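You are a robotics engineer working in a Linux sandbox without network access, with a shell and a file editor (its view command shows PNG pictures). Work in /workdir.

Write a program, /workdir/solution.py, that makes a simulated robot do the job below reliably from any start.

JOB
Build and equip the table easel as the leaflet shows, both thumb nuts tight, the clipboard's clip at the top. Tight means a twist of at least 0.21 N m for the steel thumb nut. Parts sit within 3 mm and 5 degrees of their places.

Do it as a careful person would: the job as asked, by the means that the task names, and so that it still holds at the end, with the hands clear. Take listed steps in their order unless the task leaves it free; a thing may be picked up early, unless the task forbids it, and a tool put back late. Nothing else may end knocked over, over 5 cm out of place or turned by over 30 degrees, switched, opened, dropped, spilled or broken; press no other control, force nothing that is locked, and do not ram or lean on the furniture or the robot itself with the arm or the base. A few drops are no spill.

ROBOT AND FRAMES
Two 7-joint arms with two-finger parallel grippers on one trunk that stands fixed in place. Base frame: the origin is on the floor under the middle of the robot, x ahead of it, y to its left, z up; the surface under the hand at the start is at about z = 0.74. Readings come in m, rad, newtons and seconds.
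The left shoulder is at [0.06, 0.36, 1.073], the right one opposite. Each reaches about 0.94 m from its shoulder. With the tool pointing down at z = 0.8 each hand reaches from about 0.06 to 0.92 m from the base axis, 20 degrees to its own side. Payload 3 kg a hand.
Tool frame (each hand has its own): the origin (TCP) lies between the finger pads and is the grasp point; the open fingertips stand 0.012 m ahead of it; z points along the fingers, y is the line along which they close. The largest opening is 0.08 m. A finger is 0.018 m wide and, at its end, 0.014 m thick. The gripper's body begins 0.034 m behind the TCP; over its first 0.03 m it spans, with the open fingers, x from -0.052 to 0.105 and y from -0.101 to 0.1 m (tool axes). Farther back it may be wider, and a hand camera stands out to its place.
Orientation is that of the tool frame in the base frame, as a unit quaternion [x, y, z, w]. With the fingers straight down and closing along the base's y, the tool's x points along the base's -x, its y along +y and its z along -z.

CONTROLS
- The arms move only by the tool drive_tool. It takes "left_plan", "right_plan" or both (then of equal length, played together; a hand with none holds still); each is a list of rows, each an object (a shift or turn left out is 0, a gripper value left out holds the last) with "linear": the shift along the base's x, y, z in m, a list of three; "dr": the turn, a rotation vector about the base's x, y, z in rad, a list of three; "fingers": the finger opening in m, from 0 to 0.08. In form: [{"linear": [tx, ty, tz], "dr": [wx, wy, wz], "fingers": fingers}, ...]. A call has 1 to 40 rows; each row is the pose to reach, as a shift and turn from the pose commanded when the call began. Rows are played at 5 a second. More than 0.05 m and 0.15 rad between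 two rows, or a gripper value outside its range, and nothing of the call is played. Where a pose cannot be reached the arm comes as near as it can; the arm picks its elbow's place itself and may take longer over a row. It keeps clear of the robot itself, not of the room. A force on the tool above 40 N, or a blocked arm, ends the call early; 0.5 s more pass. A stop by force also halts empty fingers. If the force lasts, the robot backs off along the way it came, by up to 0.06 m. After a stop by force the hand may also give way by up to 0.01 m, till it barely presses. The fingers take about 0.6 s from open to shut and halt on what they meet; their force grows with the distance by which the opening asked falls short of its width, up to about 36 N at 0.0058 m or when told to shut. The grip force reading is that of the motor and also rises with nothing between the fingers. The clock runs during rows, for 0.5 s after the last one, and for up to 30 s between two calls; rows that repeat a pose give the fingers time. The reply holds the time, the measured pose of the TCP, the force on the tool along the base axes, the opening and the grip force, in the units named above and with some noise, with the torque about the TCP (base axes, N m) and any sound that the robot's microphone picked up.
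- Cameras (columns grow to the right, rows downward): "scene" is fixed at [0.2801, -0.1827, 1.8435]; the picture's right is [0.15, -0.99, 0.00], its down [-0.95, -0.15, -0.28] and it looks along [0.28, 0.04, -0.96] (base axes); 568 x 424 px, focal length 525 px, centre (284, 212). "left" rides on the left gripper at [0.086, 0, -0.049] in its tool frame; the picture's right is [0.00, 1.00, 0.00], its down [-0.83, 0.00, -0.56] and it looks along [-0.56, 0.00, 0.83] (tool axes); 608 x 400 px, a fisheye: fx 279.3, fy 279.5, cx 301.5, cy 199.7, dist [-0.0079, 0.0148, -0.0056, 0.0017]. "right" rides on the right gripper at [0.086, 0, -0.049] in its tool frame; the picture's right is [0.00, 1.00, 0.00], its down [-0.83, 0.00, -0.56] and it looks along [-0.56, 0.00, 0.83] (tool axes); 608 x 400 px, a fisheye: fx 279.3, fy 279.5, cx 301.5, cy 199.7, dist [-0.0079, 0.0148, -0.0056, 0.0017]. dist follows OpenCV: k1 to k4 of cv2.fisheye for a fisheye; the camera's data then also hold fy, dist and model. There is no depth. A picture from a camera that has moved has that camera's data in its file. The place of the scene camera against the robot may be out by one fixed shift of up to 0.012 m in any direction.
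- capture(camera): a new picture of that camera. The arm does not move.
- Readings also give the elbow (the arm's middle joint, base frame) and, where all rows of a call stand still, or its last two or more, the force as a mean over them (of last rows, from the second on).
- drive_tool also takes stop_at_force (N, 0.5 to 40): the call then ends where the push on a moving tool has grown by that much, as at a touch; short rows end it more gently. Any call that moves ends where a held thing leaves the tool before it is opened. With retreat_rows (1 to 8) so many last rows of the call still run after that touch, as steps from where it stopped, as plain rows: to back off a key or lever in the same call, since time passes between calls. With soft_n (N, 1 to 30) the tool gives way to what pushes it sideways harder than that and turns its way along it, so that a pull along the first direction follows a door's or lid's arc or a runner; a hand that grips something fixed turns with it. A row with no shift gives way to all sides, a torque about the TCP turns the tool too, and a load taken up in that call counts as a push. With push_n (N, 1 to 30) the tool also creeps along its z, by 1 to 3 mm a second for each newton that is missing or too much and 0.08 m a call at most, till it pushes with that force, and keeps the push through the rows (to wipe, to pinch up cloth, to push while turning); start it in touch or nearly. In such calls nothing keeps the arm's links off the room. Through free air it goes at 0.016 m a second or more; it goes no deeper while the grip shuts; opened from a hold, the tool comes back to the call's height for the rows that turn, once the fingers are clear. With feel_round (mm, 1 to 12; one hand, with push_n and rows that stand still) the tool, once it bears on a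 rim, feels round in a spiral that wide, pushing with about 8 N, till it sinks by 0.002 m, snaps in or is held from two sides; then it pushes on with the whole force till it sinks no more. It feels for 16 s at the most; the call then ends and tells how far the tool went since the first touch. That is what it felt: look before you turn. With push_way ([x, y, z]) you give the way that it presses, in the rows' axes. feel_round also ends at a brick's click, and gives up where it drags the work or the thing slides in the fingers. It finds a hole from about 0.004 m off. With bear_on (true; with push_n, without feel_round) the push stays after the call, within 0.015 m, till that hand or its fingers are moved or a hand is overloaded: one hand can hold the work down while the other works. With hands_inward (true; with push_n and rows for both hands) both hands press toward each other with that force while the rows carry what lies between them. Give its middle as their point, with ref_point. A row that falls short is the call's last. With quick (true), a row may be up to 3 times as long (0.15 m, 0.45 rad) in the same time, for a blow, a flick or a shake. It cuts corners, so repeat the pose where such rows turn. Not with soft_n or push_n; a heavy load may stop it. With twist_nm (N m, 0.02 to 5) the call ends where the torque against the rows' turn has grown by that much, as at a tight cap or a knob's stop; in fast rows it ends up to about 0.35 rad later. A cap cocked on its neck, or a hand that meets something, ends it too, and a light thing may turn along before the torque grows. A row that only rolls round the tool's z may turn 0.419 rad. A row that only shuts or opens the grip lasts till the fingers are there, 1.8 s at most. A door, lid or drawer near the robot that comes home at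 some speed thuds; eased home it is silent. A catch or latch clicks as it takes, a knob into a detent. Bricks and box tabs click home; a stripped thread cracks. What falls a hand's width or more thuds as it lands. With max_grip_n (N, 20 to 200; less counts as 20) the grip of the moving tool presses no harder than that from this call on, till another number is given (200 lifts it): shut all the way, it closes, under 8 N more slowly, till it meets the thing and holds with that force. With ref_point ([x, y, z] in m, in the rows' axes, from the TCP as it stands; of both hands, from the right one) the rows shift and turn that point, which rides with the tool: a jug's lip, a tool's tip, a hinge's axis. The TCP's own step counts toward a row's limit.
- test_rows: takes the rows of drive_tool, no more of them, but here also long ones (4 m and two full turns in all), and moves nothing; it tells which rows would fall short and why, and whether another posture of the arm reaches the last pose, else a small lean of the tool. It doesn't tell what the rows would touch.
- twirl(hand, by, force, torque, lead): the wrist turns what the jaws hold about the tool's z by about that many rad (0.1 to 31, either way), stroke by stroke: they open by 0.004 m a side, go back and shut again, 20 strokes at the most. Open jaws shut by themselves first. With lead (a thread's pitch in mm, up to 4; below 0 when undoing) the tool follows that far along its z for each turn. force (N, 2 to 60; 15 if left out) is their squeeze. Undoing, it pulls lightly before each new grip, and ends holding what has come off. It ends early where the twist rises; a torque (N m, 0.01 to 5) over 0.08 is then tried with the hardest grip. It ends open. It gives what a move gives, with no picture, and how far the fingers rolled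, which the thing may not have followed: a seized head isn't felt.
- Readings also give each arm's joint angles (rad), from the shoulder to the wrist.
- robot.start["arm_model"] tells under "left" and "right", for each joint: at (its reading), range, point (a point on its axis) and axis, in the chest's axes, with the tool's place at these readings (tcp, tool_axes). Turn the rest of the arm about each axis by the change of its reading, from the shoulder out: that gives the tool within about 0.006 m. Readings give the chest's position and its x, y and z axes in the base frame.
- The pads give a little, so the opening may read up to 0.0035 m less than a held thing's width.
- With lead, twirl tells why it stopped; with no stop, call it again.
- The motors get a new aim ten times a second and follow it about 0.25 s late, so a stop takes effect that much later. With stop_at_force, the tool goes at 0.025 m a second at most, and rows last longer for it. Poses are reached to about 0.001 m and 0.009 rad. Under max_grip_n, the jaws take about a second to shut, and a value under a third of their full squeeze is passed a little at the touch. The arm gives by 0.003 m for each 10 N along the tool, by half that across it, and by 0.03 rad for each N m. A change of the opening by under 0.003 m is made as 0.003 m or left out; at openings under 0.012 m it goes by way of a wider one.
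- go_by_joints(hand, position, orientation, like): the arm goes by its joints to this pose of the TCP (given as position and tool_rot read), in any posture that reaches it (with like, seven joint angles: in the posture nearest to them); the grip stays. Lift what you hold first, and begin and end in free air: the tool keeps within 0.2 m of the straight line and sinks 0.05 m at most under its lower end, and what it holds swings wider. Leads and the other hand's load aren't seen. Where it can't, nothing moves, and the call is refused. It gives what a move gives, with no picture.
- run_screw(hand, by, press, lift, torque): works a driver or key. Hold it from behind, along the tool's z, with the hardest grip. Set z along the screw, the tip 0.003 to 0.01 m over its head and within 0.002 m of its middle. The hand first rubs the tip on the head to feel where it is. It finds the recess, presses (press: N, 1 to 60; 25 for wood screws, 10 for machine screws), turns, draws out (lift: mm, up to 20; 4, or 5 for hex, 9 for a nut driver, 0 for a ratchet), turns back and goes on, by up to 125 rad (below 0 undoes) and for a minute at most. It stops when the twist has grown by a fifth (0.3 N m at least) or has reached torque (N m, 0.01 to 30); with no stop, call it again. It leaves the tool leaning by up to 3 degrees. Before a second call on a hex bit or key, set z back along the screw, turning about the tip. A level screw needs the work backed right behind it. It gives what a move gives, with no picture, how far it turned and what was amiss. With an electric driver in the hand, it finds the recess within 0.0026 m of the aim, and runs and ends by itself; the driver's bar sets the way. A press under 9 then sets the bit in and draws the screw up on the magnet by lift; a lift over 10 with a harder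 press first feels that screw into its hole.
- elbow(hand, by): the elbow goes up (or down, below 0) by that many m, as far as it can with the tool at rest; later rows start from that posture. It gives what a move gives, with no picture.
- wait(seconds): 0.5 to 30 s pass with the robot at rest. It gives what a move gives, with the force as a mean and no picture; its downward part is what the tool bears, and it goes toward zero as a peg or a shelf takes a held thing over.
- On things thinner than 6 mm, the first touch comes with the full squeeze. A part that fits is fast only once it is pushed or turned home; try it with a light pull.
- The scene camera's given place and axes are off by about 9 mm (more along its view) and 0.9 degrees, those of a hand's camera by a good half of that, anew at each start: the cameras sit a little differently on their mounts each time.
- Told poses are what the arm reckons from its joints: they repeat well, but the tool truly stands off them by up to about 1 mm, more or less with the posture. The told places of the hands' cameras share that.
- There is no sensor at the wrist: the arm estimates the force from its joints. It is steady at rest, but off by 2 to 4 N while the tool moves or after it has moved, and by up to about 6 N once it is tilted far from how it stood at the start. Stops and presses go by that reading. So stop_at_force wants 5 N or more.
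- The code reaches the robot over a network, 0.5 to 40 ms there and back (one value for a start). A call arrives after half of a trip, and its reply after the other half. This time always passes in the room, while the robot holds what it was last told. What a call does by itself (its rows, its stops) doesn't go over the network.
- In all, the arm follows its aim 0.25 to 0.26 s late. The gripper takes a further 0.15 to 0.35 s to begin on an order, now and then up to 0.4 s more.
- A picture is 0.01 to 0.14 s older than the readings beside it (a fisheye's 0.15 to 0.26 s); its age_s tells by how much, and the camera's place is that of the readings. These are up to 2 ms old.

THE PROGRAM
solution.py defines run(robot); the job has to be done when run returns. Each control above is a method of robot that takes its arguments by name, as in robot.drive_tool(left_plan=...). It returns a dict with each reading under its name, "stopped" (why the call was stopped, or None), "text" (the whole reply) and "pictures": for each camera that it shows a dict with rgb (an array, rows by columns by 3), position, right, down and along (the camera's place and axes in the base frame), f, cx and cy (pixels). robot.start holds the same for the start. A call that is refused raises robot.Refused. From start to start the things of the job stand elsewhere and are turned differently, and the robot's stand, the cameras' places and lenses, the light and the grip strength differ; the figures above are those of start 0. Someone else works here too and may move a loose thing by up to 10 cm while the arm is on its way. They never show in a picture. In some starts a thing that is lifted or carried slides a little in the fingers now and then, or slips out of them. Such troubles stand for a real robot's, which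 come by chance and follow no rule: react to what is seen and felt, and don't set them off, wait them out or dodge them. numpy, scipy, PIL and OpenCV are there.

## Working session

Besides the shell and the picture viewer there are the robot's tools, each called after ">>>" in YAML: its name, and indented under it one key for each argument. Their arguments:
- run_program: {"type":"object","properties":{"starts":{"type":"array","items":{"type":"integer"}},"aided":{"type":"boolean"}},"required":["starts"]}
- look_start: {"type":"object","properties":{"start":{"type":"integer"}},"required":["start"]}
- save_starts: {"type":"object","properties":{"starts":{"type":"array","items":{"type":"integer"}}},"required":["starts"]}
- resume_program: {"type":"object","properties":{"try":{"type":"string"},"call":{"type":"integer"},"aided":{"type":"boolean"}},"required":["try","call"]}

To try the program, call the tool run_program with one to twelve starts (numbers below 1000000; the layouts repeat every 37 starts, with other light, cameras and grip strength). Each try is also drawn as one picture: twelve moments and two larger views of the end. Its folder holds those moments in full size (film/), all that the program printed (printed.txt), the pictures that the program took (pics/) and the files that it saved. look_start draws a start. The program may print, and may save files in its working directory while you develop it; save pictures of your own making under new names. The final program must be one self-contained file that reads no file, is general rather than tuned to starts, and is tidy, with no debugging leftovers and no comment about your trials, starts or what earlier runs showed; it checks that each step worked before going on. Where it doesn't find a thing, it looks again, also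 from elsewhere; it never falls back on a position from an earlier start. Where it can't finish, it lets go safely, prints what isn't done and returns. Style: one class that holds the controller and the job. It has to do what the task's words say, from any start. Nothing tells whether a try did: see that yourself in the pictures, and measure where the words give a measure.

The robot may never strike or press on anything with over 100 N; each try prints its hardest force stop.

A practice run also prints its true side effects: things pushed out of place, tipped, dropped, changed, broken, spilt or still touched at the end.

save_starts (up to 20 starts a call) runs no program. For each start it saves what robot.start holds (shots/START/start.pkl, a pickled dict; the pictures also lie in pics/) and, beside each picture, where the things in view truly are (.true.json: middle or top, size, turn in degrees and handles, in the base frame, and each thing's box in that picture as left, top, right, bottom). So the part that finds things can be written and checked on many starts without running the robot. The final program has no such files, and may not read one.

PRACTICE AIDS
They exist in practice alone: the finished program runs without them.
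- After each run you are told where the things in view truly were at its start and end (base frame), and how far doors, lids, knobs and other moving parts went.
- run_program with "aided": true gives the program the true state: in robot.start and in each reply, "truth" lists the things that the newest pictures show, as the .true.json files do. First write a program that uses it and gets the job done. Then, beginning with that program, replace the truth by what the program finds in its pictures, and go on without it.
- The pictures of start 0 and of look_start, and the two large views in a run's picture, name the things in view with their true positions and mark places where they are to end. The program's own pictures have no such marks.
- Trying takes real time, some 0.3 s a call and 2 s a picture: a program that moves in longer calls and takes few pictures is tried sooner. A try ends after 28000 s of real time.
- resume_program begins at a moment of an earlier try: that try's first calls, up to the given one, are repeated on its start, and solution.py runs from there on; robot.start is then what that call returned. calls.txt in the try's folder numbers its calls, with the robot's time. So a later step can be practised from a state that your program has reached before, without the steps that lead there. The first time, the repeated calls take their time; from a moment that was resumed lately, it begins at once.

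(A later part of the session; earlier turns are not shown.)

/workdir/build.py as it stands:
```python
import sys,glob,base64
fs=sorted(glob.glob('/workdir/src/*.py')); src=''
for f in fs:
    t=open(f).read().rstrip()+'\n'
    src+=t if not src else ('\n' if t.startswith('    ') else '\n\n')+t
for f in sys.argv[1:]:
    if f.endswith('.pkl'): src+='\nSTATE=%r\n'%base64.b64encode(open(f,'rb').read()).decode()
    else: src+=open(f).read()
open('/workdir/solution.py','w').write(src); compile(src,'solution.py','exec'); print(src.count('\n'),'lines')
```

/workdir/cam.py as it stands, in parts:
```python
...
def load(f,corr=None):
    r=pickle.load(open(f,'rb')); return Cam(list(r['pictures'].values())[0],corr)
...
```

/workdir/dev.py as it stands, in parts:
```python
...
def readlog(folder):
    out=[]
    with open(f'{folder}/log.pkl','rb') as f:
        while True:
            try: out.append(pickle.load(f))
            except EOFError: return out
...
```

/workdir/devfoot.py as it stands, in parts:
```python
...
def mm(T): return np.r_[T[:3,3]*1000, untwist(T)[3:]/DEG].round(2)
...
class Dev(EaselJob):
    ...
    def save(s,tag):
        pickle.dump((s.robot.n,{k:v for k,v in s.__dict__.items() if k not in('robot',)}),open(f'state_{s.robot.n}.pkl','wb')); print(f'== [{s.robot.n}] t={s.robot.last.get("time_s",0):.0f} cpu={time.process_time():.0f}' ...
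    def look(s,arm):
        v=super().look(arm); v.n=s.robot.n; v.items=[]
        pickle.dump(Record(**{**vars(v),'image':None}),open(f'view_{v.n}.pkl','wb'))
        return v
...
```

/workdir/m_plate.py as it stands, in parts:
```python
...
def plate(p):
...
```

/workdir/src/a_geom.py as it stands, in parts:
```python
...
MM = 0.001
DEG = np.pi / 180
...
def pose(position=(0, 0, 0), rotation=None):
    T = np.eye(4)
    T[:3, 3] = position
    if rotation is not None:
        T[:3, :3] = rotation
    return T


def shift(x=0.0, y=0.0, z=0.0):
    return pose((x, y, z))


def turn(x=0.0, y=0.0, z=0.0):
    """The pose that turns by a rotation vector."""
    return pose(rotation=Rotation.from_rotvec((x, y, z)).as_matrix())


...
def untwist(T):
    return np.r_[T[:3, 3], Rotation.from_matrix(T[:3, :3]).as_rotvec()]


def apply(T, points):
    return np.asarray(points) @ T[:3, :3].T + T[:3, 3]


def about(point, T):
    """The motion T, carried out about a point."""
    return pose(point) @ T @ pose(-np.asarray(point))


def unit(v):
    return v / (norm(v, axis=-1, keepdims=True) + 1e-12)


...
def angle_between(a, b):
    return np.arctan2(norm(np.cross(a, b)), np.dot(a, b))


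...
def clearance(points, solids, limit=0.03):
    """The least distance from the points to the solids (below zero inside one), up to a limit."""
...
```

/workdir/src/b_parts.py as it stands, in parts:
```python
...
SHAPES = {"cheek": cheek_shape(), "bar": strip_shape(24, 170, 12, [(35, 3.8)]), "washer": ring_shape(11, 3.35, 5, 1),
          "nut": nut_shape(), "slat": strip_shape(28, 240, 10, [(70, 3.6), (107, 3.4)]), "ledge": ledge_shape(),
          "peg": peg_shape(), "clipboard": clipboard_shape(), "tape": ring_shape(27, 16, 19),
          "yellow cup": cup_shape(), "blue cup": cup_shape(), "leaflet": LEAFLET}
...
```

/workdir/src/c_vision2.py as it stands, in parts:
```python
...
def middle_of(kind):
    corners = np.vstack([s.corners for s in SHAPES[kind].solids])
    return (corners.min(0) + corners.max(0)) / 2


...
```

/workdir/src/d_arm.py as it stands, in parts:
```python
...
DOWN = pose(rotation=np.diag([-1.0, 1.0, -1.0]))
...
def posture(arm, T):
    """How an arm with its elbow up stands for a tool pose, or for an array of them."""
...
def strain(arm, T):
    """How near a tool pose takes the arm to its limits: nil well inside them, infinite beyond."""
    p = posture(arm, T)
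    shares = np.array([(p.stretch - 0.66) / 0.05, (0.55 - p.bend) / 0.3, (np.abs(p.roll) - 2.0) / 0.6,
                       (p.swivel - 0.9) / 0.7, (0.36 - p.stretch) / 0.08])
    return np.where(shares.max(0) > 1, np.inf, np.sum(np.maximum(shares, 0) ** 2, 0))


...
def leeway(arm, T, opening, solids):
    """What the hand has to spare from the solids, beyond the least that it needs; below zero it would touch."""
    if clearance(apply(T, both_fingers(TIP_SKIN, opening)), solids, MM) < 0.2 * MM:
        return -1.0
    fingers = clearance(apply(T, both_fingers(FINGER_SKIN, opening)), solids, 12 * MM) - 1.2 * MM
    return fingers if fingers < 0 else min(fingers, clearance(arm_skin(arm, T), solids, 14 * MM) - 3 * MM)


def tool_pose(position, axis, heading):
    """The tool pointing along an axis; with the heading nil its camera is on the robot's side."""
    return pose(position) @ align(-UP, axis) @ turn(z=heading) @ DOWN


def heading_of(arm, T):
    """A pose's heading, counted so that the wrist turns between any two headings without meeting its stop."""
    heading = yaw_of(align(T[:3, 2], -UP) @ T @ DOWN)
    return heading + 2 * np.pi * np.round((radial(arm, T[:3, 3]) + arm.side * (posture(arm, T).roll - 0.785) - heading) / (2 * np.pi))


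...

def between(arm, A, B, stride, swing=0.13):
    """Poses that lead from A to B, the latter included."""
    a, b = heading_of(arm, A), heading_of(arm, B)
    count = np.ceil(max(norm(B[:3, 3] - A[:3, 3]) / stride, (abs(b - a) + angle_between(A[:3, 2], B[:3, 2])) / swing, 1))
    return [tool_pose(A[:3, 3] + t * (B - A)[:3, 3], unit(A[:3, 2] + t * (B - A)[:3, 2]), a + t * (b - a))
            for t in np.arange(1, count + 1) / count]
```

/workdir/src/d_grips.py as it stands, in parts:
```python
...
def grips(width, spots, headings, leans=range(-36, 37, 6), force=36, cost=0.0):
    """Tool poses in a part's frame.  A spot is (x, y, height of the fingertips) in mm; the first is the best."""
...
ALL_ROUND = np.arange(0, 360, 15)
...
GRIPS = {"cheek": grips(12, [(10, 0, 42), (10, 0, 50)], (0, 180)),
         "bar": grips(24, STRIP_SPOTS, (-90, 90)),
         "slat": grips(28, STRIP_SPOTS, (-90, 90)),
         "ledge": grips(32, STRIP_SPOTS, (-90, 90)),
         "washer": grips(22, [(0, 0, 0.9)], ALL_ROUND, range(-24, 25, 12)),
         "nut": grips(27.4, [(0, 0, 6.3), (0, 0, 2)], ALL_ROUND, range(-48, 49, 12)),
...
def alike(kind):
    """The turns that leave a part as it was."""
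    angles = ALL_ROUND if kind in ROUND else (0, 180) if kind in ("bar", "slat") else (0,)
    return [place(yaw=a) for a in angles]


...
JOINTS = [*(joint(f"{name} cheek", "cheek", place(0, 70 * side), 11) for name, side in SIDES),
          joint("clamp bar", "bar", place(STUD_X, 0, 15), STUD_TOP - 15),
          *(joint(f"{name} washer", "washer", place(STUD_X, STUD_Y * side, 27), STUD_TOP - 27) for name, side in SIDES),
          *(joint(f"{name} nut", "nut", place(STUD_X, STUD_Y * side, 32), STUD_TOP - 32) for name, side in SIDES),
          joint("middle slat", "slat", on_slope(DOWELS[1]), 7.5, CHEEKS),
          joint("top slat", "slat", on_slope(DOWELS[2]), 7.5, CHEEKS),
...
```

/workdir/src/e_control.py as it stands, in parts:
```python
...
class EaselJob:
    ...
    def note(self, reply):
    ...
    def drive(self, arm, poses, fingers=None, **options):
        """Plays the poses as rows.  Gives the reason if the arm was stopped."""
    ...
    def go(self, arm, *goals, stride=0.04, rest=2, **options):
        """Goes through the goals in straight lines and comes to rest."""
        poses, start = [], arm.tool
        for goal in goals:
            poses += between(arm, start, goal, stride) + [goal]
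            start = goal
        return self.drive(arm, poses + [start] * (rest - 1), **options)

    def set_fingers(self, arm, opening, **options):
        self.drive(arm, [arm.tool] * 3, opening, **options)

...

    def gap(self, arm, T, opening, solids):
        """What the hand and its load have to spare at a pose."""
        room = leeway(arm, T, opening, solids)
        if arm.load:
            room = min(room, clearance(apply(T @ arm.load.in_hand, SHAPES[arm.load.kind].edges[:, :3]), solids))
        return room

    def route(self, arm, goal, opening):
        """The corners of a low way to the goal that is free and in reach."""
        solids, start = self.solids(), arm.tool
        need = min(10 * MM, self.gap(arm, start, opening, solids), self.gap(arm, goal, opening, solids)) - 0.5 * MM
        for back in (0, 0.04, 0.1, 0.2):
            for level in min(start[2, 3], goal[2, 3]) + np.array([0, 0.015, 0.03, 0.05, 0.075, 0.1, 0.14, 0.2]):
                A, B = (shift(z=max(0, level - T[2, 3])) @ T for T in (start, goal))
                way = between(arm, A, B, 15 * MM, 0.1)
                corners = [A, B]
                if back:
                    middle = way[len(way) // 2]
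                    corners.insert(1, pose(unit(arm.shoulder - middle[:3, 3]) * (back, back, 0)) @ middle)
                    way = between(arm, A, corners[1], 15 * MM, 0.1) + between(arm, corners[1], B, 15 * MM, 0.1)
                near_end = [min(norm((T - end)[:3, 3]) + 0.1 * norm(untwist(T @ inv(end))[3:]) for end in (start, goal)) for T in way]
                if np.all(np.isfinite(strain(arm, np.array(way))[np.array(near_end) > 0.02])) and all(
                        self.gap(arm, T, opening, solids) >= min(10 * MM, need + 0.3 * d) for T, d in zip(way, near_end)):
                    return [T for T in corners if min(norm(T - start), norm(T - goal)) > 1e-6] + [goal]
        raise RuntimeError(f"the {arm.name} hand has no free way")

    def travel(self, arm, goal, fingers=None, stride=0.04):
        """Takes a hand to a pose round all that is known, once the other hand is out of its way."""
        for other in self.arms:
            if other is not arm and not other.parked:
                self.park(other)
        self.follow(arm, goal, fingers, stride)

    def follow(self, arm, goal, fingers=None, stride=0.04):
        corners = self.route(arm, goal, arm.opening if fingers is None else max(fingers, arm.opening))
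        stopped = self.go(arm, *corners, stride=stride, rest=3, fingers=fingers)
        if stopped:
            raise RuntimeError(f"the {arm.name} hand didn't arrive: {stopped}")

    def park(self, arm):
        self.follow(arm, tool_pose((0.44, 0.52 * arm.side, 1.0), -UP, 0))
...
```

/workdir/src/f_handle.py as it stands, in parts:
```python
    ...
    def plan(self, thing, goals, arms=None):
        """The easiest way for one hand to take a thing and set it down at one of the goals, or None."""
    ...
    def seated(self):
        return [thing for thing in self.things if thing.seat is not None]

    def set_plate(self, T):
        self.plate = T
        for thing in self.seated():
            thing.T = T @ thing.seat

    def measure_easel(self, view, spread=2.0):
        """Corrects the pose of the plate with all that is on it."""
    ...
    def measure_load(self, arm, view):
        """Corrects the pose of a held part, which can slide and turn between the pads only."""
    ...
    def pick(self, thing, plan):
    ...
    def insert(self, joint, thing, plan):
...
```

```bash
cd /workdir; cat > t8.py <<'EOF'
from dev import *
import sys
L=readlog(glob.glob(f'runs/{sys.argv[1]}*')[0])
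def tool(r,h): return pose(r[h+'_position'],Rotation.from_quat(r[h+'_tool_rot']).as_matrix())
last=L[0][2]
for i,(n,kw,r) in enumerate(L):
    if n=='drive_tool' and int(sys.argv[2])<=i<=int(sys.argv[3]):
        h='left' if 'left_plan' in kw else 'right'; row=kw[h+'_plan'][-1]; A=tool(last,h)
        G=pose(A[:3,3]+row['linear'],(turn(*row['dr'])@A)[:3,:3]); B=tool(r,h)
        print(i,h[0],len(kw[h+'_plan']),'cmd',np.array(row['linear'])*1000,'err',(B-G)[:3,3]*1000,untwist(B@inv(G))[3:]/DEG,'F',r[h+'_wrist_force'],'dt %.1f'%(r['time_s']-last['time_s']),(r['stopped'] or '')[:200])
    if 'left_position' in r: last=r
EOF
python t8.py 011 15 70
```

```text
15 r 9 cmd [ -60.16 -200.22  -38.58] err [-0.54 -0.48 -0.22] [-0.32  0.    0.08] F [0.0, -0.4, 1.2] dt 4.0 
17 r 2 cmd [ 1.2   1.34 -7.31] err [0.4  0.36 0.31] [ 0.35  0.05 -0.35] F [-1.6, 0.8, 0.5] dt 0.9 
18 r 8 cmd [ -0.38  -0.22 -28.31] err [-0.02  0.22 -0.09] [-0.22 -0.03  0.21] F [0.3, 1.0, 1.7] dt 2.1 
19 r 3 cmd [0. 0. 0.] err [0.  0.  0.1] [0.08 0.08 0.  ] F [0.5, 1.4, 1.7] dt 1.5 
20 r 7 cmd [ 0.  0. 18.] err [-0.4 -0.8 -0.2] [-0.16 -0.16 -0.  ] F [-0.5, 1.3, -1.1] dt 1.9 
22 r 24 cmd [ 94.59 425.46   0.48] err [ 0.01  0.24 -0.18] [-0.05  0.14 -0.36] F [0.3, 0.6, -0.6] dt 5.8 
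24 r 4 cmd [-0.5   0.11 -3.78] err [ 0.6   0.19 -0.22] [-0.11  0.22  0.33] F [-0.6, -0.2, -0.5] dt 1.3 
26 r 4 cmd [-0.63 -0.28  0.26] err [-0.57  0.08  0.34] [-0.14  0.12 -0.3 ] F [-0.6, -0.8, -0.9] dt 1.4 
28 r 4 cmd [ 0.32 -0.16 -0.47] err [0.88 0.36 0.27] [-0.03 -0.36  0.34] F [0.8, -0.2, -0.9] dt 1.3 
29 r 14 cmd [ -0.89  -0.37 -17.27] err [ 0.19  0.37 12.17] [-0.03 -0.36  0.34] F [-0.9, 0.7, 0.8] dt 1.6 stopped in row 5 (right hand): the force on the tool changed by as much as was asked; the commanded pose now lies on the row's line, as far along as the tool got
30 r 3 cmd [0. 0. 0.] err [ 0.  -0.1  0. ] [0.57 0.12 0.  ] F [-0.2, 0.7, 0.9] dt 1.5 
31 r 6 cmd [-0.21 -0.21 35.  ] err [-0.29 -0.39  0.2 ] [-0.  0.  0.] F [-0.8, 0.1, 0.2] dt 1.7 
33 r 23 cmd [ -99.12 -259.83   -5.08] err [ 0.42  0.03 -0.32] [ 0.46 -0.28 -0.18] F [-0.1, 0.8, -0.2] dt 5.4 
34 r 18 cmd [ -64.65 -169.45   -3.31] err [-0.65 -0.25  0.81] [ 0.33  0.12 -0.14] F [-0.5, 0.2, 0.6] dt 4.1 
36 r 2 cmd [ 1.07 -1.42 -8.18] err [ 1.13  0.52 -0.02] [-0.01 -0.16 -0.06] F [-0.1, 1.3, 1.0] dt 1.0 
37 r 8 cmd [ -1.24   1.58 -27.9 ] err [-0.26  0.22 -0.7 ] [-0.01 -0.16 -0.06] F [0.0, 1.3, 0.4] dt 2.1 
38 r 3 cmd [0. 0. 0.] err [0. 0. 0.] [ 0.   -0.01  0.16] F [0.5, 1.4, 0.6] dt 1.5 
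39 r 7 cmd [ 0.  0. 18.] err [-0.1  0.   0.2] [-0.    0.01 -0.16] F [-0.4, 1.1, -1.2] dt 1.9 
41 r 21 cmd [164.35 289.18   0.89] err [-0.35 -0.38  0.11] [-0.02 -0.13  0.07] F [0.5, -0.5, -1.1] dt 4.9 
43 r 4 cmd [ 2.35 -0.07 -3.77] err [ 0.15  0.17 -0.03] [-0.25  0.07  0.12] F [-0.3, -0.4, 0.0] dt 1.4 
45 r 4 cmd [ 0.11 -0.12 -0.01] err [-0.01  0.12  0.01] [ 0.01 -0.03  0.09] F [-0.3, -0.4, 0.0] dt 1.3 
47 r 4 cmd [ 0.1  -0.15  0.17] err [-0.2   0.15 -0.17] [0.09 0.03 0.14] F [-0.2, -0.5, 0.1] dt 1.4 
48 r 14 cmd [  0.25  -0.1  -16.83] err [ 0.15 -0.1   1.73] [ 0.08  0.26 -0.2 ] F [0.0, 2.4, 4.4] dt 3.3 
49 r 3 cmd [0. 0. 0.] err [ 0.  -0.1 -0.1] [0.12 0.11 0.11] F [-0.6, 0.2, 1.5] dt 1.9 
50 r 6 cmd [ 2.66  0.13 34.9 ] err [ 0.04 -0.23 -2.  ] [-0.23 -0.23  0.01] F [-0.8, 0.5, 1.2] dt 1.7 
52 r 22 cmd [-94.14 340.1  -46.64] err [0.04 0.2  0.74] [ 0.18 -0.14 -0.1 ] F [1.1, 0.2, -0.1] dt 5.2 
54 r 2 cmd [-0.17  2.41 -7.15] err [ 0.17 -0.71 -0.05] [ 0.19 -0.02 -0.19] F [2.1, -1.2, 0.1] dt 0.9 
55 r 8 cmd [ -0.11   6.53 -27.34] err [-0.29 -0.03 -0.16] [-0.22  0.03  0.06] F [0.8, 0.7, 1.6] dt 2.1 
56 r 3 cmd [0. 0. 0.] err [ 0.   0.  -0.1] [-0. -0. -0.] F [0.4, 0.8, 1.6] dt 1.5 
57 r 7 cmd [ 0.  0. 18.] err [ 0.   0.  -0.3] [-0. -0. -0.] F [0.8, -0.4, -1.2] dt 1.9 
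59 r 23 cmd [ 183.46 -278.06   42.34] err [0.24 0.36 0.46] [-0.27  0.12 -0.02] F [0.0, 0.8, -0.1] dt 5.5 
61 r 4 cmd [-0.69 -0.97 -4.31] err [-0.11 -0.03 -0.59] [0.21 0.07 0.01] F [-0.1, -0.7, -0.1] dt 1.4 
63 r 4 cmd [ 0.26 -0.03  0.43] err [-0.16  0.03 -0.43] [ 0.13  0.15 -0.02] F [-0.2, -0.8, 0.1] dt 1.4 
65 r 4 cmd [ 0.15 -0.    0.36] err [0.45 0.   0.54] [-0.19 -0.45 -0.1 ] F [0.9, -0.7, -0.4] dt 1.3 
66 r 27 cmd [ -0.36  -0.1  -37.04] err [ 0.36  0.9  27.14] [-0.19  0.02  0.11] F [-0.2, 1.2, 0.7] dt 2.5 stopped in row 10 (right hand): the force on the tool changed by as much as was asked; the commanded pose now lies on the row's line, as far along as the tool got
67 r 3 cmd [0. 0. 0.] err [-0.6 -0.7 -0.3] [0. 0. 0.] F [0.3, -0.6, 1.3] dt 1.3 
68 r 6 cmd [-0.16 -6.94 34.3 ] err [ 0.06 -0.06  0.3 ] [0. 0. 0.] F [-0.2, -0.2, -0.1] dt 1.7 
70 r 18 cmd [-290.65  267.65  -53.56] err [ 0.05 -0.05 -0.44] [-0.06 -0.17  0.06] F [1.2, 0.3, 0.8] dt 4.9 
```

```bash
cd /workdir; cat > x2.py <<'EOF'
def brief(r,h): return {k:v for k,v in r.items() if k not in('text','pictures','truth') and not k.startswith(('left' if h=='right' else 'right','chest')) and 'joint' not in k and 'elbow' not in k}
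def run(robot):
    j=Dev(robot)
    for t,J in zip(sorted(j.seated(),key=lambda t:(['cheek','bar','washer'].index(t.kind),-t.seat[1,3])),JOINTS): t.seat=J.seat
    j.set_plate(j.plate)
    for J in JOINTS[j.done:7]:
        ps=[(j.plan(t,[j.plate@J.seat]),t) for t in j.things if t.kind==J.kind and t.seat is None]
        p,t=min([x for x in ps if x[0]],key=lambda x:x[0].cost); arm=p.arm
        print(J.name,p.arm.name,mm(p.grip.T@inv(DOWN)))
        j.pick(t,p); print('   opening',p.arm.opening,'in hand vs grip',mm(p.grip.T@t.in_hand))
        seat=j.insert(J,t,p); j.save('on stud')
        v=j.look(arm); j.measure_easel(v); j.measure_load(arm,v); print(mm(inv(j.plate)@t.T), 'head',heading_of(arm,arm.tool)/DEG)
        for k in range(6):
            r=j.note(j.robot.twirl(hand=arm.name,by=6.28,force=15,torque=0.3,lead=1.5)); arm.load=None
            print(brief(r,arm.name)); print('tool',mm(inv(j.plate)@arm.tool@DOWN), 'head',heading_of(arm,arm.tool)/DEG)
            v=j.look(arm); print([x for x in j.robot.truth if 'nut' in x['name']])
            if r['stopped']: break
        break
EOF
python build.py devfoot.py x2.py runs/011_start26/state_105.pkl; tail -3 runs/011_start26/calls.txt
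```

```text
1211 lines
103 171.4 s drive_tool
104 173.2 s drive_tool
105 173.2 s capture
```

>>> resume_program:
  try: "011_start26"
  call: 105
  aided: true

```text
start 26: the program crashed; ended at 193 s after 9 calls; force stops 0; side effects: none; picture: runs/012_start26/film.png
truly, at the start (base frame, m): black clamp bar middle [0.595, 0.2, 0.765], turned -90.0 degrees; lipped easel ledge middle [0.78, 0.2, 0.773], turned -90.0 degrees; easel cheek middle [0.59, -0.435, 0.802], turned 180.0 degrees; easel slat middle [0.655, 0.2, 0.764], turned -90.0 degrees; red stop peg middle [0.646, -0.313, 0.763], turned 164.0 degrees; nylon washer middle [0.482, 0.188, 0.751], turned -111.0 degrees; blue water cup middle [0.501, 0.324, 0.772], turned -143.0 degrees; easel cheek middle [0.52, -0.435, 0.802], turned 180.0 degrees; easel slat middle [0.716, 0.2, 0.764], turned -90.0 degrees; red stop peg middle [0.53, -0.294, 0.763], turned -124.0 degrees; nylon washer middle [0.511, 0.009, 0.751], turned -69.0 degrees; yellow water cup middle [0.504, 0.25, 0.772], turned 0.0 degrees; green low-tack tape middle [0.515, 0.11, 0.758], turned -90.0 degrees; sketch clipboard middle [0.72, -0.435, 0.771], turned -90.0 degrees; steel thumb nut middle [0.505, -0.085, 0.757], turned -90.0 degrees; steel thumb nut middle [0.467, -0.14, 0.757], turned -79.0 degrees
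truly, at the end (base frame, m): black clamp bar middle [0.778, -0.078, 0.787], turned -90.0 degrees; lipped easel ledge middle [0.78, 0.2, 0.773], turned -90.0 degrees; easel cheek middle [0.685, -0.007, 0.802], turned -90.0 degrees; easel slat middle [0.655, 0.2, 0.764], turned -90.0 degrees; red stop peg middle [0.646, -0.313, 0.763], turned 164.0 degrees; nylon washer middle [0.778, -0.043, 0.795], turned 112.0 degrees; blue water cup middle [0.501, 0.324, 0.772], turned -143.0 degrees; easel cheek middle [0.685, -0.147, 0.802], turned -90.0 degrees; easel slat middle [0.716, 0.2, 0.764], turned -90.0 degrees; red stop peg middle [0.53, -0.294, 0.763], turned -124.0 degrees; nylon washer middle [0.778, -0.113, 0.795], turned 141.0 degrees; yellow water cup middle [0.504, 0.25, 0.772], turned 0.0 degrees; green low-tack tape middle [0.515, 0.11, 0.758], turned -90.0 degrees; sketch clipboard middle [0.72, -0.435, 0.771], turned -90.0 degrees; steel thumb nut middle [0.643, -0.065, 0.773], turned -155.0 degrees; steel thumb nut middle [0.467, -0.14, 0.757], turned -79.0 degrees
left nut right [  0.     0.    20.2   17.25  -2.27 164.16]
   [108] nut       sup 0.88 n 59 d [ 0.68 -0.08  0.28 -0.06 -0.29 -0.  ] doubt [0.39 0.14 0.26]
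   [113] load      sup 0.98 n 48 d [ 0.01 -0.   -0.12 -0.13 -0.38  0.03] doubt [0.33 0.08 0.24]
   opening 0.0263 in hand vs grip [-0.38  0.06  0.6  -0.2   0.67 -0.19]
   [114] drive_tool stopped: stopped in row 19 (right hand): the held thing left the tool; the commanded pose is now the measured one
Traceback (most recent call last):
  File "solution.py", line 1202, in run
    seat=j.insert(J,t,p); j.save('on stud')
  File "solution.py", line 1127, in insert
    self.travel(arm, self.aim(arm, plan.goal @ above @ shift(z=4 * MM)), stride=0.03)
    ~~~~~~~~~~~^^^^^^^^^^^^^^^^^^^^^^^^^^^^^^^^^^^^^^^^^^^^^^^^^^^^^^^^^^^^^^^^^^^^^^
  File "solution.py", line 906, in travel
    self.follow(arm, goal, fingers, stride)
    ~~~~~~~~~~~^^^^^^^^^^^^^^^^^^^^^^^^^^^^
  File "solution.py", line 912, in follow
    raise RuntimeError(f"the {arm.name} hand didn't arrive: {stopped}")
RuntimeError: the right hand didn't arrive: stopped in row 19 (right hand): the held thing left the tool; the commanded pose is now the measured one
```

```bash
cd /workdir; python - <<'EOF'
from dev import *
L=readlog('runs/012_start26')
n,kw,r=L[-1]
print({k:v for k,v in r.items() if k not in ('text','truth') and not k.startswith('left')})
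print(np.array([x['linear'] for x in kw['right_plan']])[::2]*1000, L[-3][2]['right_position'],L[-3][2]['time_s'])
EOF
```

```text
{'stopped': 'stopped in row 19 (right hand): the held thing left the tool; the commanded pose is now the measured one', 'time_s': 193.0, 'right_position': [0.6619, -0.0609, 0.8879], 'right_tool_rot': [-0.633, 0.774, 0.011, 0.03], 'right_wrist_force': [-1.0, 0.9, 0.5], 'right_moment': [0.05, -0.04, 0.12], 'right_gripper_width': 0.0, 'right_finger_force': 19.2, 'right_joint angles': [0.197, 0.586, 0.288, 1.766, -0.175, 0.761, -0.813], 'right_elbow': [0.292, -0.29, 1.2919], "right joints allow a turn about the tool's z of": [3.491, -3.142], 'chest position': [-0.0001, 0.0001, 1.073], 'chest axes': [[1.0, 0.0, 0.0001], [0.0, 1.0, 0.0], [-0.0001, 0.0, 1.0]], 'stopped in row 19 (right hand)': 'the held thing left the tool; the commanded pose is now the measured one', 'pictures': {}}
[[  0.     0.    25.  ]
 [  0.     0.    75.  ]
 [  0.     0.   100.  ]
 [ 22.65   3.57 100.  ]
 [ 45.3    7.13 100.  ]
 [ 67.95  10.7  100.  ]
 [ 90.6   14.26 100.  ]
 [113.25  17.83 100.  ]
 [135.89  21.4  100.  ]
 [158.54  24.96 100.  ]
 [181.19  28.53 100.  ]
 [203.84  32.1  100.  ]
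 [226.49  35.66 100.  ]
 [249.14  39.23 100.  ]
 [271.79  42.79 100.  ]
 [271.79  42.79  75.77]
 [271.79  42.79  51.55]
 [271.79  42.79  51.55]] [0.5061, -0.0859, 0.787] 187.9
```

```bash
cd /workdir; python - <<'EOF'
p='src/e_control.py'; s=open(p).read()
a=s.index('    def gap(self'); b=s.index('    def travel(self')
s=s[:a]+'''    def gap(self, arm, T, opening, solids):
        """What the hand and its load have to spare at a pose."""
        room = leeway(arm, T, opening, solids)
        return min(room, distance(SHAPES[arm.load.kind], T @ arm.load.in_hand, solids)) if arm.load else room

    def skim(self, arm, way, level, opening, solids):
        """The way between its two ends, raised to the level and over all that lies beneath; None if that isn't free or in reach."""
        ends = [(T, self.gap(arm, T, opening, solids) - 0.5 * MM) for T in (way[0], way[-1])]

        def apart(T, end):
            return norm((T - end)[:3, 3]) + 0.1 * norm(untwist(T @ inv(end))[3:])

        def free(T, margin):
            return self.gap(arm, T, opening, solids) >= min(margin, *(room + 0.1 * apart(T, end) for end, room in ends))

        flat, heights = [shift(z=-T[2, 3]) @ T for T in way], []
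        for T in flat:
            low, high = level, level if free(shift(z=level) @ T, 8 * MM) else level + 0.192
            while high - low > 4 * MM:
                middle = (low + high) / 2
                low, high = (low, middle) if free(shift(z=middle) @ T, 8 * MM) else (middle, high)
            heights.append(high)
        heights[0], heights[-1] = max(heights[0], way[0][2, 3]), max(heights[-1], way[-1][2, 3])
        steps_apart = np.abs(np.subtract.outer(*[np.arange(len(way))] * 2))
        heights = np.max(np.array(heights) - 0.02 * np.maximum(steps_apart - 1, 0), 1)
        corners = [way[0]] + [shift(z=z) @ T for z, T in zip(heights, flat)] + [way[-1]]
        dense = [T for A, B in zip(corners, corners[1:]) if apart(A, B) > 1e-6 for T in between(arm, A, B, 0.016)]
        inner = [T for T in dense if min(apart(T, end) for end, _ in ends) > 0.02]
        if all(np.isfinite(strain(arm, T)) and free(T, 2 * MM) for T in inner):
            return dense or [way[-1]]
        return None

    def route(self, arm, goal, opening):
        """A free way to the goal: for an empty hand well above the table, for a load as low as can be."""
        solids, start = self.solids(), arm.tool
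        lower, higher = sorted((start[2, 3], goal[2, 3]))
        span = norm((goal - start)[:2, 3])
        levels = [lower] if arm.load else [max(higher, min(self.stand[2, 3] + 0.1, higher + 0.2 * span)), lower]
        for back in (0, 0.04, 0.1, 0.2):
            for level in levels:
                found = []
                for share in (0.5, 0.9, 0.1) if arm.load else (0.5,):
                    middle = blend(arm, start, goal, 0.5, share)
                    middle[:2, 3] += back * unit((arm.shoulder - middle[:3, 3])[:2])
                    way = [start] + between(arm, start, middle, 0.014, 0.1) + between(arm, middle, goal, 0.014, 0.1)
                    found.append(self.skim(arm, way, level, opening, solids))
                if any(found):
                    return min(filter(None, found), key=lambda poses: sum(T[2, 3] - lower + 0.01 for T in poses))
        raise RuntimeError(f"the {arm.name} hand has no free way")

'''+s[b:]
s=s.replace('''    def travel(self, arm, goal, fingers=None, stride=0.04):''','''    def travel(self, arm, goal, fingers=None):''')
s=s.replace('''        self.follow(arm, goal, fingers, stride)

    def follow(self, arm, goal, fingers=None, stride=0.04):
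        corners = self.route(arm, goal, arm.opening if fingers is None else max(fingers, arm.opening))
        stopped = self.go(arm, *corners, stride=stride, rest=3, fingers=fingers)
''','''        self.follow(arm, goal, fingers)

    def follow(self, arm, goal, fingers=None):
        poses = self.route(arm, goal, arm.opening if fingers is None else max(fingers, arm.opening))
        stopped = self.drive(arm, poses + [goal] * 3, fingers)
''')
open(p,'w').write(s)
p='src/d_arm.py'; s=open(p).read()
a=s.index('def between(')
s=s[:a]+'''def blend(arm, A, B, share, turn_share):
    """The pose a share of the way from A to B, turned by another share."""
    a, b = heading_of(arm, A), heading_of(arm, B)
    return tool_pose((A + share * (B - A))[:3, 3], unit((A + turn_share * (B - A))[:3, 2]), a + turn_share * (b - a))


def between(arm, A, B, stride, swing=0.13):
    """Poses that lead from A to B, the latter included."""
    angle = abs(heading_of(arm, B) - heading_of(arm, A)) + angle_between(A[:3, 2], B[:3, 2])
    count = np.ceil(max(norm(B[:3, 3] - A[:3, 3]) / stride, angle / swing, 1))
    return [blend(arm, A, B, t, t) for t in np.arange(1, count + 1) / count]
'''
open(p,'w').write(s)
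p='src/a_geom.py'; s=open(p).read()
s+='''

def distance(model, T, solids, limit=0.012):
    """The least distance between a model at a pose and the solids, up to a limit."""
    corners = apply(inv(T), np.vstack([s.corners for s in solids]))
    return min(clearance(apply(T, model.edges[:, :3]), solids, limit), clearance(corners, model.solids, limit))
'''
open(p,'w').write(s)
p='src/f_handle.py'; s=open(p).read()
s=s.replace(", stride=0.03)",")")
open(p,'w').write(s)
EOF
python build.py devfoot.py x2.py runs/011_start26/state_105.pkl
```

```text
1248 lines
```

>>> resume_program:
  try: "011_start26"
  call: 105
  aided: true

```text
start 26: the program ran to its end; ended at 232 s after 19 calls; force stops 0; side effects: none; picture: runs/013_start26/film.png
truly, at the start (base frame, m): black clamp bar middle [0.595, 0.2, 0.765], turned -90.0 degrees; lipped easel ledge middle [0.78, 0.2, 0.773], turned -90.0 degrees; easel cheek middle [0.59, -0.435, 0.802], turned 180.0 degrees; easel slat middle [0.655, 0.2, 0.764], turned -90.0 degrees; red stop peg middle [0.646, -0.313, 0.763], turned 164.0 degrees; nylon washer middle [0.482, 0.188, 0.751], turned -111.0 degrees; blue water cup middle [0.501, 0.324, 0.772], turned -143.0 degrees; easel cheek middle [0.52, -0.435, 0.802], turned 180.0 degrees; easel slat middle [0.716, 0.2, 0.764], turned -90.0 degrees; red stop peg middle [0.53, -0.294, 0.763], turned -124.0 degrees; nylon washer middle [0.511, 0.009, 0.751], turned -69.0 degrees; yellow water cup middle [0.504, 0.25, 0.772], turned 0.0 degrees; green low-tack tape middle [0.515, 0.11, 0.758], turned -90.0 degrees; sketch clipboard middle [0.72, -0.435, 0.771], turned -90.0 degrees; steel thumb nut middle [0.505, -0.085, 0.757], turned -90.0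 degrees; steel thumb nut middle [0.467, -0.14, 0.757], turned -79.0 degrees
truly, at the end (base frame, m): black clamp bar middle [0.778, -0.078, 0.787], turned -90.0 degrees; lipped easel ledge middle [0.78, 0.2, 0.773], turned -90.0 degrees; easel cheek middle [0.685, -0.007, 0.802], turned -90.0 degrees; easel slat middle [0.655, 0.2, 0.764], turned -90.0 degrees; red stop peg middle [0.646, -0.313, 0.763], turned 164.0 degrees; nylon washer middle [0.778, -0.043, 0.795], turned 114.0 degrees; blue water cup middle [0.501, 0.324, 0.772], turned -143.0 degrees; easel cheek middle [0.685, -0.147, 0.802], turned -90.0 degrees; easel slat middle [0.716, 0.2, 0.764], turned -90.0 degrees; nylon washer middle [0.778, -0.113, 0.795], turned 141.0 degrees; yellow water cup middle [0.504, 0.25, 0.772], turned 0.0 degrees; green low-tack tape middle [0.515, 0.11, 0.758], turned -90.0 degrees; sketch clipboard middle [0.72, -0.435, 0.771], turned -90.0 degrees; steel thumb nut middle [0.832, -0.014, 0.748], turned -60.0 degrees; steel thumb nut middle [0.467, -0.14, 0.757], turned -79.0 degrees; easel base middle [0.682, -0.115, 0.779], turned -90.0 degrees
left nut right [  0.     0.    20.2   17.25  -2.27 164.16]
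   [108] nut       sup 0.92 n 62 d [ 0.8  -0.02  0.29  0.05 -0.27 -0.  ] doubt [0.39 0.15 0.26]
   [113] load      sup 0.98 n 48 d [-0.18 -0.11  0.26  0.03 -0.16 -0.01] doubt [0.31 0.07 0.23]
   opening 0.0263 in hand vs grip [ 0.16  0.08  0.97  0.22  0.17 -0.09]
   [115] easel     sup 0.67 n 253 d [-0.07  0.05  0.09  0.12 -0.27  0.17] doubt [0.04 0.11 0.08]
   [115] load      sup 0.94 n 46 d [-0.52 -0.    0.39  0.07  0.13 -0.01] doubt [0.33 0.07 0.24]
   [115] error [-0.91  0.81  3.3  -0.01 -0.1   0.08]
   [117] easel     sup 0.69 n 263 d [-0.13 -0.19 -0.11  0.05 -0.03  0.02] doubt [0.04 0.1  0.08]
   [117] load      sup 0.90 n 44 d [-0.06  0.01  0.04  0.03 -0.01 -0.01] doubt [0.32 0.07 0.24]
   [117] error [-0.05  0.3  -0.29  0.05 -0.15  0.06]
   [119] easel     sup 0.67 n 255 d [ 0.    0.04  0.12 -0.01 -0.    0.  ] doubt [0.04 0.1  0.07]
   [119] load      sup 0.90 n 44 d [ 0.02  0.01 -0.02  0.01  0.01 -0.  ] doubt [0.32 0.07 0.23]
   [119] error [ 0.01  0.34 -0.29  0.05 -0.15  0.06]
   [121] after [ 0.31 -0.44 10.61  0.11 -0.19 -0.42] True [ 1.5  0.3 -0.1]
== [121] t=210 cpu=7 on stud
   [122] easel     sup 0.67 n 246 d [ 0.02 -0.55  0.31 -0.06  0.05  0.11] doubt [0.04 0.1  0.07]
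   [122] load      sup 0.95 n 46 d [ 0.16 -0.02 -0.1  -0.02 -0.03  0.  ] doubt [0.33 0.08 0.24]
[ 102.35   35.49   42.5    -0.08   -0.12 -150.53] head 14.907529750231133
   [123] twirl stopped: the grip shut on nothing
{'stopped': 'the grip shut on nothing', 'time_s': 231.7, 'right_position': [0.7771, -0.0436, 0.8262], 'right_tool_rot': [-0.671, 0.733, -0.042, 0.102], 'right_wrist_force': [0.1, 1.2, 0.4], 'right_mean force': [0.21, 1.14, 0.52], 'right_moment': [0.0, 0.15, 0.13], 'right_gripper_width': 0.0, 'right_finger_force': 5.5, 'fingers rolled': 1.92, 'strokes': 2}
tool [102.59  34.71  59.86  -5.35 -12.18  84.24] head 84.94297445797274
[{'name': 'steel thumb nut', 'centre': [0.832, -0.014, 0.748], 'size': [0.028, 0.028, 0.016], 'yaw': -60.0, 'tilt': 0, 'foot_top_z': [0.74, 0.756]}, {'name': 'steel thumb nut', 'centre': [0.467, -0.14, 0.757], 'size': [0.028, 0.028, 0.016], 'yaw': -79.0, 'tilt': 0, 'foot_top_z': [0.749, 0.765]}]
```

```bash
cd /workdir; cat > x2.py <<'EOF'
def brief(r,h): return {k:v for k,v in r.items() if k not in('text','pictures','truth') and not k.startswith(('left' if h=='right' else 'right','chest')) and 'joint' not in k and 'elbow' not in k and 'tool_rot' not in k and 'position' not in k}
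def run(robot):
    j=Dev(robot)
    for t,J in zip(sorted(j.seated(),key=lambda t:(['cheek','bar','washer'].index(t.kind),-t.seat[1,3])),JOINTS): t.seat=J.seat
    j.set_plate(j.plate); GRIPS['nut']=grips(27.4,[(0,0,6.3)],ALL_ROUND,[0])
    for J in JOINTS[6:7]:
        ps=[(j.plan(t,[j.plate@J.seat]),t) for t in j.things if t.kind==J.kind and t.seat is None]
        p,t=min([x for x in ps if x[0]],key=lambda x:x[0].cost); arm=p.arm
        p.goal=min((j.plate@J.seat@S for S in alike('nut')),key=lambda T:abs(heading_of(arm,T@p.grip.T)-120*DEG))
        j.pick(t,p)
        seat=j.insert(J,t,p); j.save('on stud'); h0=heading_of(arm,arm.tool); print('head',h0/DEG,posture(arm,arm.tool).roll)
        arm.load=None
        for k in range(14):
            A=arm.tool; z0=A[2,3]
            st=j.drive(arm,[about(A[:3,3],turn(z=-a))@A for a in np.arange(1,8)*0.4],push_n=5,twist_nm=0.3); r=j.robot.last
            print(k,'turned %.2f'%(heading_of(arm,A)-heading_of(arm,arm.tool)),'z',mm(inv(j.plate)@arm.tool)[:3],'F',arm.force,'M',arm.moment,arm.opening,st)
            j.set_fingers(arm,0.036); v=j.look(arm); print('    ',[(x['centre'],x['yaw'],x['tilt']) for x in j.robot.truth if 'nut' in x['name'] and x['centre'][2]>0.78])
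            if st: break
            B=arm.tool; j.drive(arm,[about(B[:3,3],turn(z=a))@B for a in list(np.arange(1,8)*0.4)+[2.8]])
            j.set_fingers(arm,0,max_grip_n=36)
        print(brief(r,arm.name)); j.save('tight')
EOF
python build.py devfoot.py x2.py runs/011_start26/state_105.pkl
```

```text
1251 lines
```

>>> resume_program:
  try: "011_start26"
  call: 105
  aided: true

```text
start 26: the program crashed; ended at 192 s after 8 calls; force stops 0; side effects: none; picture: runs/014_start26/film.png
truly, at the start (base frame, m): black clamp bar middle [0.595, 0.2, 0.765], turned -90.0 degrees; lipped easel ledge middle [0.78, 0.2, 0.773], turned -90.0 degrees; easel cheek middle [0.59, -0.435, 0.802], turned 180.0 degrees; easel slat middle [0.655, 0.2, 0.764], turned -90.0 degrees; red stop peg middle [0.646, -0.313, 0.763], turned 164.0 degrees; nylon washer middle [0.482, 0.188, 0.751], turned -111.0 degrees; blue water cup middle [0.501, 0.324, 0.772], turned -143.0 degrees; easel cheek middle [0.52, -0.435, 0.802], turned 180.0 degrees; easel slat middle [0.716, 0.2, 0.764], turned -90.0 degrees; red stop peg middle [0.53, -0.294, 0.763], turned -124.0 degrees; nylon washer middle [0.511, 0.009, 0.751], turned -69.0 degrees; yellow water cup middle [0.504, 0.25, 0.772], turned 0.0 degrees; green low-tack tape middle [0.515, 0.11, 0.758], turned -90.0 degrees; sketch clipboard middle [0.72, -0.435, 0.771], turned -90.0 degrees; steel thumb nut middle [0.505, -0.085, 0.757], turned -90.0 degrees; steel thumb nut middle [0.467, -0.14, 0.757], turned -79.0 degrees
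truly, at the end (base frame, m): black clamp bar middle [0.778, -0.078, 0.787], turned -90.0 degrees; lipped easel ledge middle [0.78, 0.2, 0.773], turned -90.0 degrees; easel cheek middle [0.685, -0.007, 0.802], turned -90.0 degrees; easel slat middle [0.655, 0.2, 0.764], turned -90.0 degrees; red stop peg middle [0.646, -0.313, 0.763], turned 164.0 degrees; nylon washer middle [0.778, -0.043, 0.795], turned 112.0 degrees; blue water cup middle [0.501, 0.324, 0.772], turned -143.0 degrees; easel cheek middle [0.685, -0.147, 0.802], turned -90.0 degrees; easel slat middle [0.716, 0.2, 0.764], turned -90.0 degrees; yellow water cup middle [0.504, 0.25, 0.772], turned 0.0 degrees; green low-tack tape middle [0.515, 0.11, 0.758], turned -90.0 degrees; sketch clipboard middle [0.72, -0.435, 0.771], turned -90.0 degrees; steel thumb nut middle [0.644, -0.098, 0.773], turned -52.0 degrees; steel thumb nut middle [0.467, -0.14, 0.757], turned -79.0 degrees; easel base middle [0.682, -0.115, 0.779], turned -90.0 degrees; easel parts board middle [0.635, -0.115, 0.752], turned -90.0 degrees
   [107] nut       sup 0.88 n 56 d [ 0.24 -0.17  0.33 -0.05 -0.15  0.  ] doubt [0.15 0.33 0.3 ]
   [112] load      sup 1.00 n 45 d [ 0.68 -0.24 -0.31 -0.14  0.5  -0.  ] doubt [0.35 0.07 0.25]
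   [113] drive_tool stopped: stopped in row 12 (right hand): the held thing left the tool; the commanded pose is now the measured one
Traceback (most recent call last):
  File "solution.py", line 1239, in run
    seat=j.insert(J,t,p); j.save('on stud'); h0=heading_of(arm,arm.tool); print('head',h0/DEG,posture(arm,arm.tool).roll)
  File "solution.py", line 1164, in insert
    self.travel(arm, self.aim(arm, plan.goal @ above @ shift(z=4 * MM)))
    ~~~~~~~~~~~^^^^^^^^^^^^^^^^^^^^^^^^^^^^^^^^^^^^^^^^^^^^^^^^^^^^^^^^^
  File "solution.py", line 943, in travel
    self.follow(arm, goal, fingers)
    ~~~~~~~~~~~^^^^^^^^^^^^^^^^^^^^
  File "solution.py", line 949, in follow
    raise RuntimeError(f"the {arm.name} hand didn't arrive: {stopped}")
RuntimeError: the right hand didn't arrive: stopped in row 12 (right hand): the held thing left the tool; the commanded pose is now the measured one
```

```bash
cd /workdir; python - <<'EOF'
s=open('x2.py').read()
s=s.replace("""    for J in JOINTS[6:7]:
        ps=""","""    for J in JOINTS[6:7]*4:
        ps=""")
s=s.replace("""        seat=j.insert(J,t,p); j.save""","""        try: seat=j.insert(J,t,p)
        except RuntimeError as e:
            print(e); arm.load=None; j.set_fingers(arm,0.05); j.go(arm,shift(z=0.05)@arm.tool); j.look(arm)
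            x=min([x for x in j.robot.truth if 'nut' in x['name']],key=lambda x:norm(x['centre']-t.T[:3,3])); print(x); t.T=pose(x['centre'])@pose(-middle_of('nut')); continue
        j.save""")
s=s.replace("j.save('tight')","j.save('tight'); break")
open('x2.py','w').write(s)
EOF
python build.py devfoot.py x2.py runs/011_start26/state_105.pkl
```

```text
1255 lines
```

>>> resume_program:
  try: "011_start26"
  call: 105
  aided: true

```text
start 26: the program ran to its end; ended at 264 s after 53 calls; force stops 0; side effects: easel cheek1 is still touched; picture: runs/015_start26/film.png
truly, at the start (base frame, m): black clamp bar middle [0.595, 0.2, 0.765], turned -90.0 degrees; lipped easel ledge middle [0.78, 0.2, 0.773], turned -90.0 degrees; easel cheek middle [0.59, -0.435, 0.802], turned 180.0 degrees; easel slat middle [0.655, 0.2, 0.764], turned -90.0 degrees; red stop peg middle [0.646, -0.313, 0.763], turned 164.0 degrees; nylon washer middle [0.482, 0.188, 0.751], turned -111.0 degrees; blue water cup middle [0.501, 0.324, 0.772], turned -143.0 degrees; easel cheek middle [0.52, -0.435, 0.802], turned 180.0 degrees; easel slat middle [0.716, 0.2, 0.764], turned -90.0 degrees; red stop peg middle [0.53, -0.294, 0.763], turned -124.0 degrees; nylon washer middle [0.511, 0.009, 0.751], turned -69.0 degrees; yellow water cup middle [0.504, 0.25, 0.772], turned 0.0 degrees; green low-tack tape middle [0.515, 0.11, 0.758], turned -90.0 degrees; sketch clipboard middle [0.72, -0.435, 0.771], turned -90.0 degrees; steel thumb nut middle [0.505, -0.085, 0.757], turned -90.0 degrees; steel thumb nut middle [0.467, -0.14, 0.757], turned -79.0 degrees
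truly, at the end (base frame, m): black clamp bar middle [0.771, -0.076, 0.787], turned -87.0 degrees; lipped easel ledge middle [0.78, 0.2, 0.773], turned -90.0 degrees; easel cheek middle [0.674, -0.012, 0.802], turned -86.0 degrees; easel slat middle [0.655, 0.2, 0.764], turned -90.0 degrees; red stop peg middle [0.646, -0.313, 0.763], turned 164.0 degrees; nylon washer middle [0.77, -0.041, 0.796], turned 116.0 degrees; blue water cup middle [0.501, 0.324, 0.772], turned -143.0 degrees; easel cheek middle [0.682, -0.151, 0.802], turned -87.0 degrees; easel slat middle [0.716, 0.2, 0.764], turned -90.0 degrees; nylon washer middle [0.774, -0.111, 0.796], turned 145.0 degrees; yellow water cup middle [0.504, 0.25, 0.772], turned 0.0 degrees; green low-tack tape middle [0.515, 0.11, 0.758], turned -90.0 degrees; sketch clipboard middle [0.72, -0.435, 0.771], turned -90.0 degrees; steel thumb nut middle [0.773, -0.111, 0.808], turned -162.0 degrees; steel thumb nut middle [0.467, -0.14, 0.757], turned -79.0 degrees; easel base middle [0.677, -0.12, 0.779], turned -87.0 degrees
   [114] load      sup 0.86 n 39 d [ 0.39 -0.03 -0.27 -0.06 -0.13  0.  ] doubt [0.37 0.08 0.26]
   [114] error [-0.37 -0.83  3.16  0.36  0.22  0.28]
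   [116] easel     sup 0.70 n 427 d [ 0.45 -0.12  0.3  -0.06 -0.   -0.03] doubt [0.04 0.04 0.08]
   [116] load      sup 0.92 n 41 d [ 0.02 -0.   -0.01 -0.02  0.03  0.  ] doubt [0.38 0.08 0.27]
   [116] error [ 0.27  0.07  0.03  0.03 -0.24 -0.3 ]
   [118] easel     sup 0.72 n 440 d [-0.06 -0.07  0.16  0.05  0.05 -0.03] doubt [0.04 0.04 0.08]
   [118] load      sup 0.90 n 41 d [ 0.08 -0.   -0.05  0.04 -0.02 -0.  ] doubt [0.38 0.08 0.27]
   [118] error [ 0.14 -0.2   0.04 -0.04  0.19  0.08]
   [120] after [-0.26  0.45 11.54 -0.04  0.19  0.08] True [ 0.6  0.2 -0.1]
== [120] t=202 cpu=4 on stud
head 120.25435790800832 -0.9873666098246163
0 turned 2.80 z [102.55 -35.03  55.88] F [-2.2 -4.4  3.8] M [ 0.13 -0.07  0.04] 0.0255 None
     [([0.777, -0.113, 0.811], 163.0, 0)]
1 turned 2.81 z [102.53 -34.75  52.58] F [ 0.3 -1.3  5.3] M [0.01 0.17 0.08] 0.0274 None
     [([0.777, -0.112, 0.811], 2.0, 0)]
2 turned 2.80 z [102.4  -33.66  48.87] F [ 2.  -2.4  6.6] M [0.11 0.16 0.14] 0.0255 None
     [([0.777, -0.112, 0.81], -153.0, 0)]
3 turned 2.80 z [103.6  -37.66  48.08] F [ 2.3 -6.7  6.7] M [0.21 0.15 0.13] 0.0274 None
     [([0.775, -0.113, 0.81], 47.0, 0)]
4 turned 2.80 z [103.4  -37.36  47.98] F [ 1.8 -6.3  4.3] M [ 0.24  0.05 -0.04] 0.0255 None
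     [([0.776, -0.113, 0.81], -108.0, 0)]
5 turned 2.78 z [102.59 -36.16  46.48] F [-1.6 -5.3  5.9] M [0.01 0.11 0.27] 0.0274 None
     [([0.773, -0.11, 0.809], 93.0, 0)]
6 turned 2.80 z [103.16 -36.18  42.98] F [ 2.9 -4.1  5.1] M [0.27 0.28 0.05] 0.0255 None
     [([0.772, -0.109, 0.809], -62.0, 0)]
   [156] drive_tool stopped: stopped in row 7 (right hand): the torque grew by the amount asked; the commanded pose is now the measured one
7 turned 2.69 z [102.75 -36.28  40.98] F [0.8 4.4 0.7] M [0.05 0.29 0.18] 0.0274 stopped in row 7 (right hand): the torque grew by the amount asked; the commanded pose is now the measured one
     [([0.773, -0.111, 0.808], -162.0, 0)]
{'stopped': 'stopped in row 7 (right hand): the torque grew by the amount asked; the commanded pose is now the measured one', 'time_s': 262.8, 'right_wrist_force': [0.8, 4.4, 0.7], 'right_moment': [0.05, 0.29, 0.18], 'right_gripper_width': 0.0274, 'right_finger_force': 26.9, 'stopped in row 7 (right hand)': 'the torque grew by the amount asked; the commanded pose is now the measured one'}
== [158] t=264 cpu=5 tight
```

```bash
cd /workdir; head -5 runs/015_start26/printed.txt | cut -c1-120; python - <<'EOF'
from dev import *
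L=readlog('runs/011_start26')+readlog('runs/015_start26')
M=np.array([r['left_moment']+r['left_wrist_force'] for n,kw,r in L[20:] if 'left_moment' in r])
print(M.mean(0),M.std(0),np.diff(M,axis=0).std(0)/1.41); print(M[:30,2])
print(np.array([r['right_moment'][2] for n,kw,r in L[14:] if 'right_moment' in r]))
EOF
```

```text
   [107] nut       sup 0.86 n 55 d [ 0.27 -0.39  0.36 -0.17 -0.21 -0.  ] doubt [0.15 0.33 0.31]
   [112] load      sup 0.98 n 44 d [ 0.46 -0.05 -0.18 -0.07  0.27 -0.  ] doubt [0.35 0.07 0.25]
   [114] easel     sup 0.71 n 446 d [-0.22  0.45  0.29 -0.12 -0.29 -0.17] doubt [0.04 0.04 0.09]
   [114] load      sup 0.86 n 39 d [ 0.39 -0.03 -0.27 -0.06 -0.13  0.  ] doubt [0.37 0.08 0.26]
   [114] error [-0.37 -0.83  3.16  0.36  0.22  0.28]
[ 0.06  0.17  0.28  1.15  0.27 -1.28] [0.1  0.09 0.08 0.5  0.67 0.53] [0.04 0.04 0.02 0.28 0.36 0.31]
[0.27 0.18 0.18 0.18 0.18 0.18 0.18 0.18 0.22 0.24 0.23 0.23 0.22 0.23 0.33 0.31 0.32 0.31 0.3  0.3  0.33 0.41 0.41 0.41 0.41 0.42 0.43 0.42 0.42 0.42]
[ 0.08  0.11  0.2   0.17 -0.02  0.06  0.06  0.02  0.01  0.02  0.04 -0.05  0.05 -0.02  0.04  0.07  0.09  0.02  0.11  0.06  0.06  0.06  0.17  0.02 -0.06 -0.02  0.02  0.05  0.04 -0.02  0.06  0.13  0.12
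  0.13  0.05 -0.01  0.03  0.08  0.09  0.11  0.09 -0.01  0.08  0.1   0.05  0.01  0.02  0.02 -0.05  0.06  0.06  0.01  0.01 -0.03  0.02  0.07  0.1   0.07  0.13  0.1  -0.09 -0.09 -0.04  0.06  0.04  0.03
  0.   -0.01 -0.06 -0.04 -0.04  0.06  0.04  0.07 -0.02 -0.01  0.08  0.07  0.06  0.07  0.14  0.14 -0.22  0.    0.13  0.11 -0.2  -0.07 -0.04 -0.04 -0.29 -0.23  0.27  0.07 -0.13 -0.04  0.05 -0.01 -0.37
 -0.19  0.18  0.12]
```

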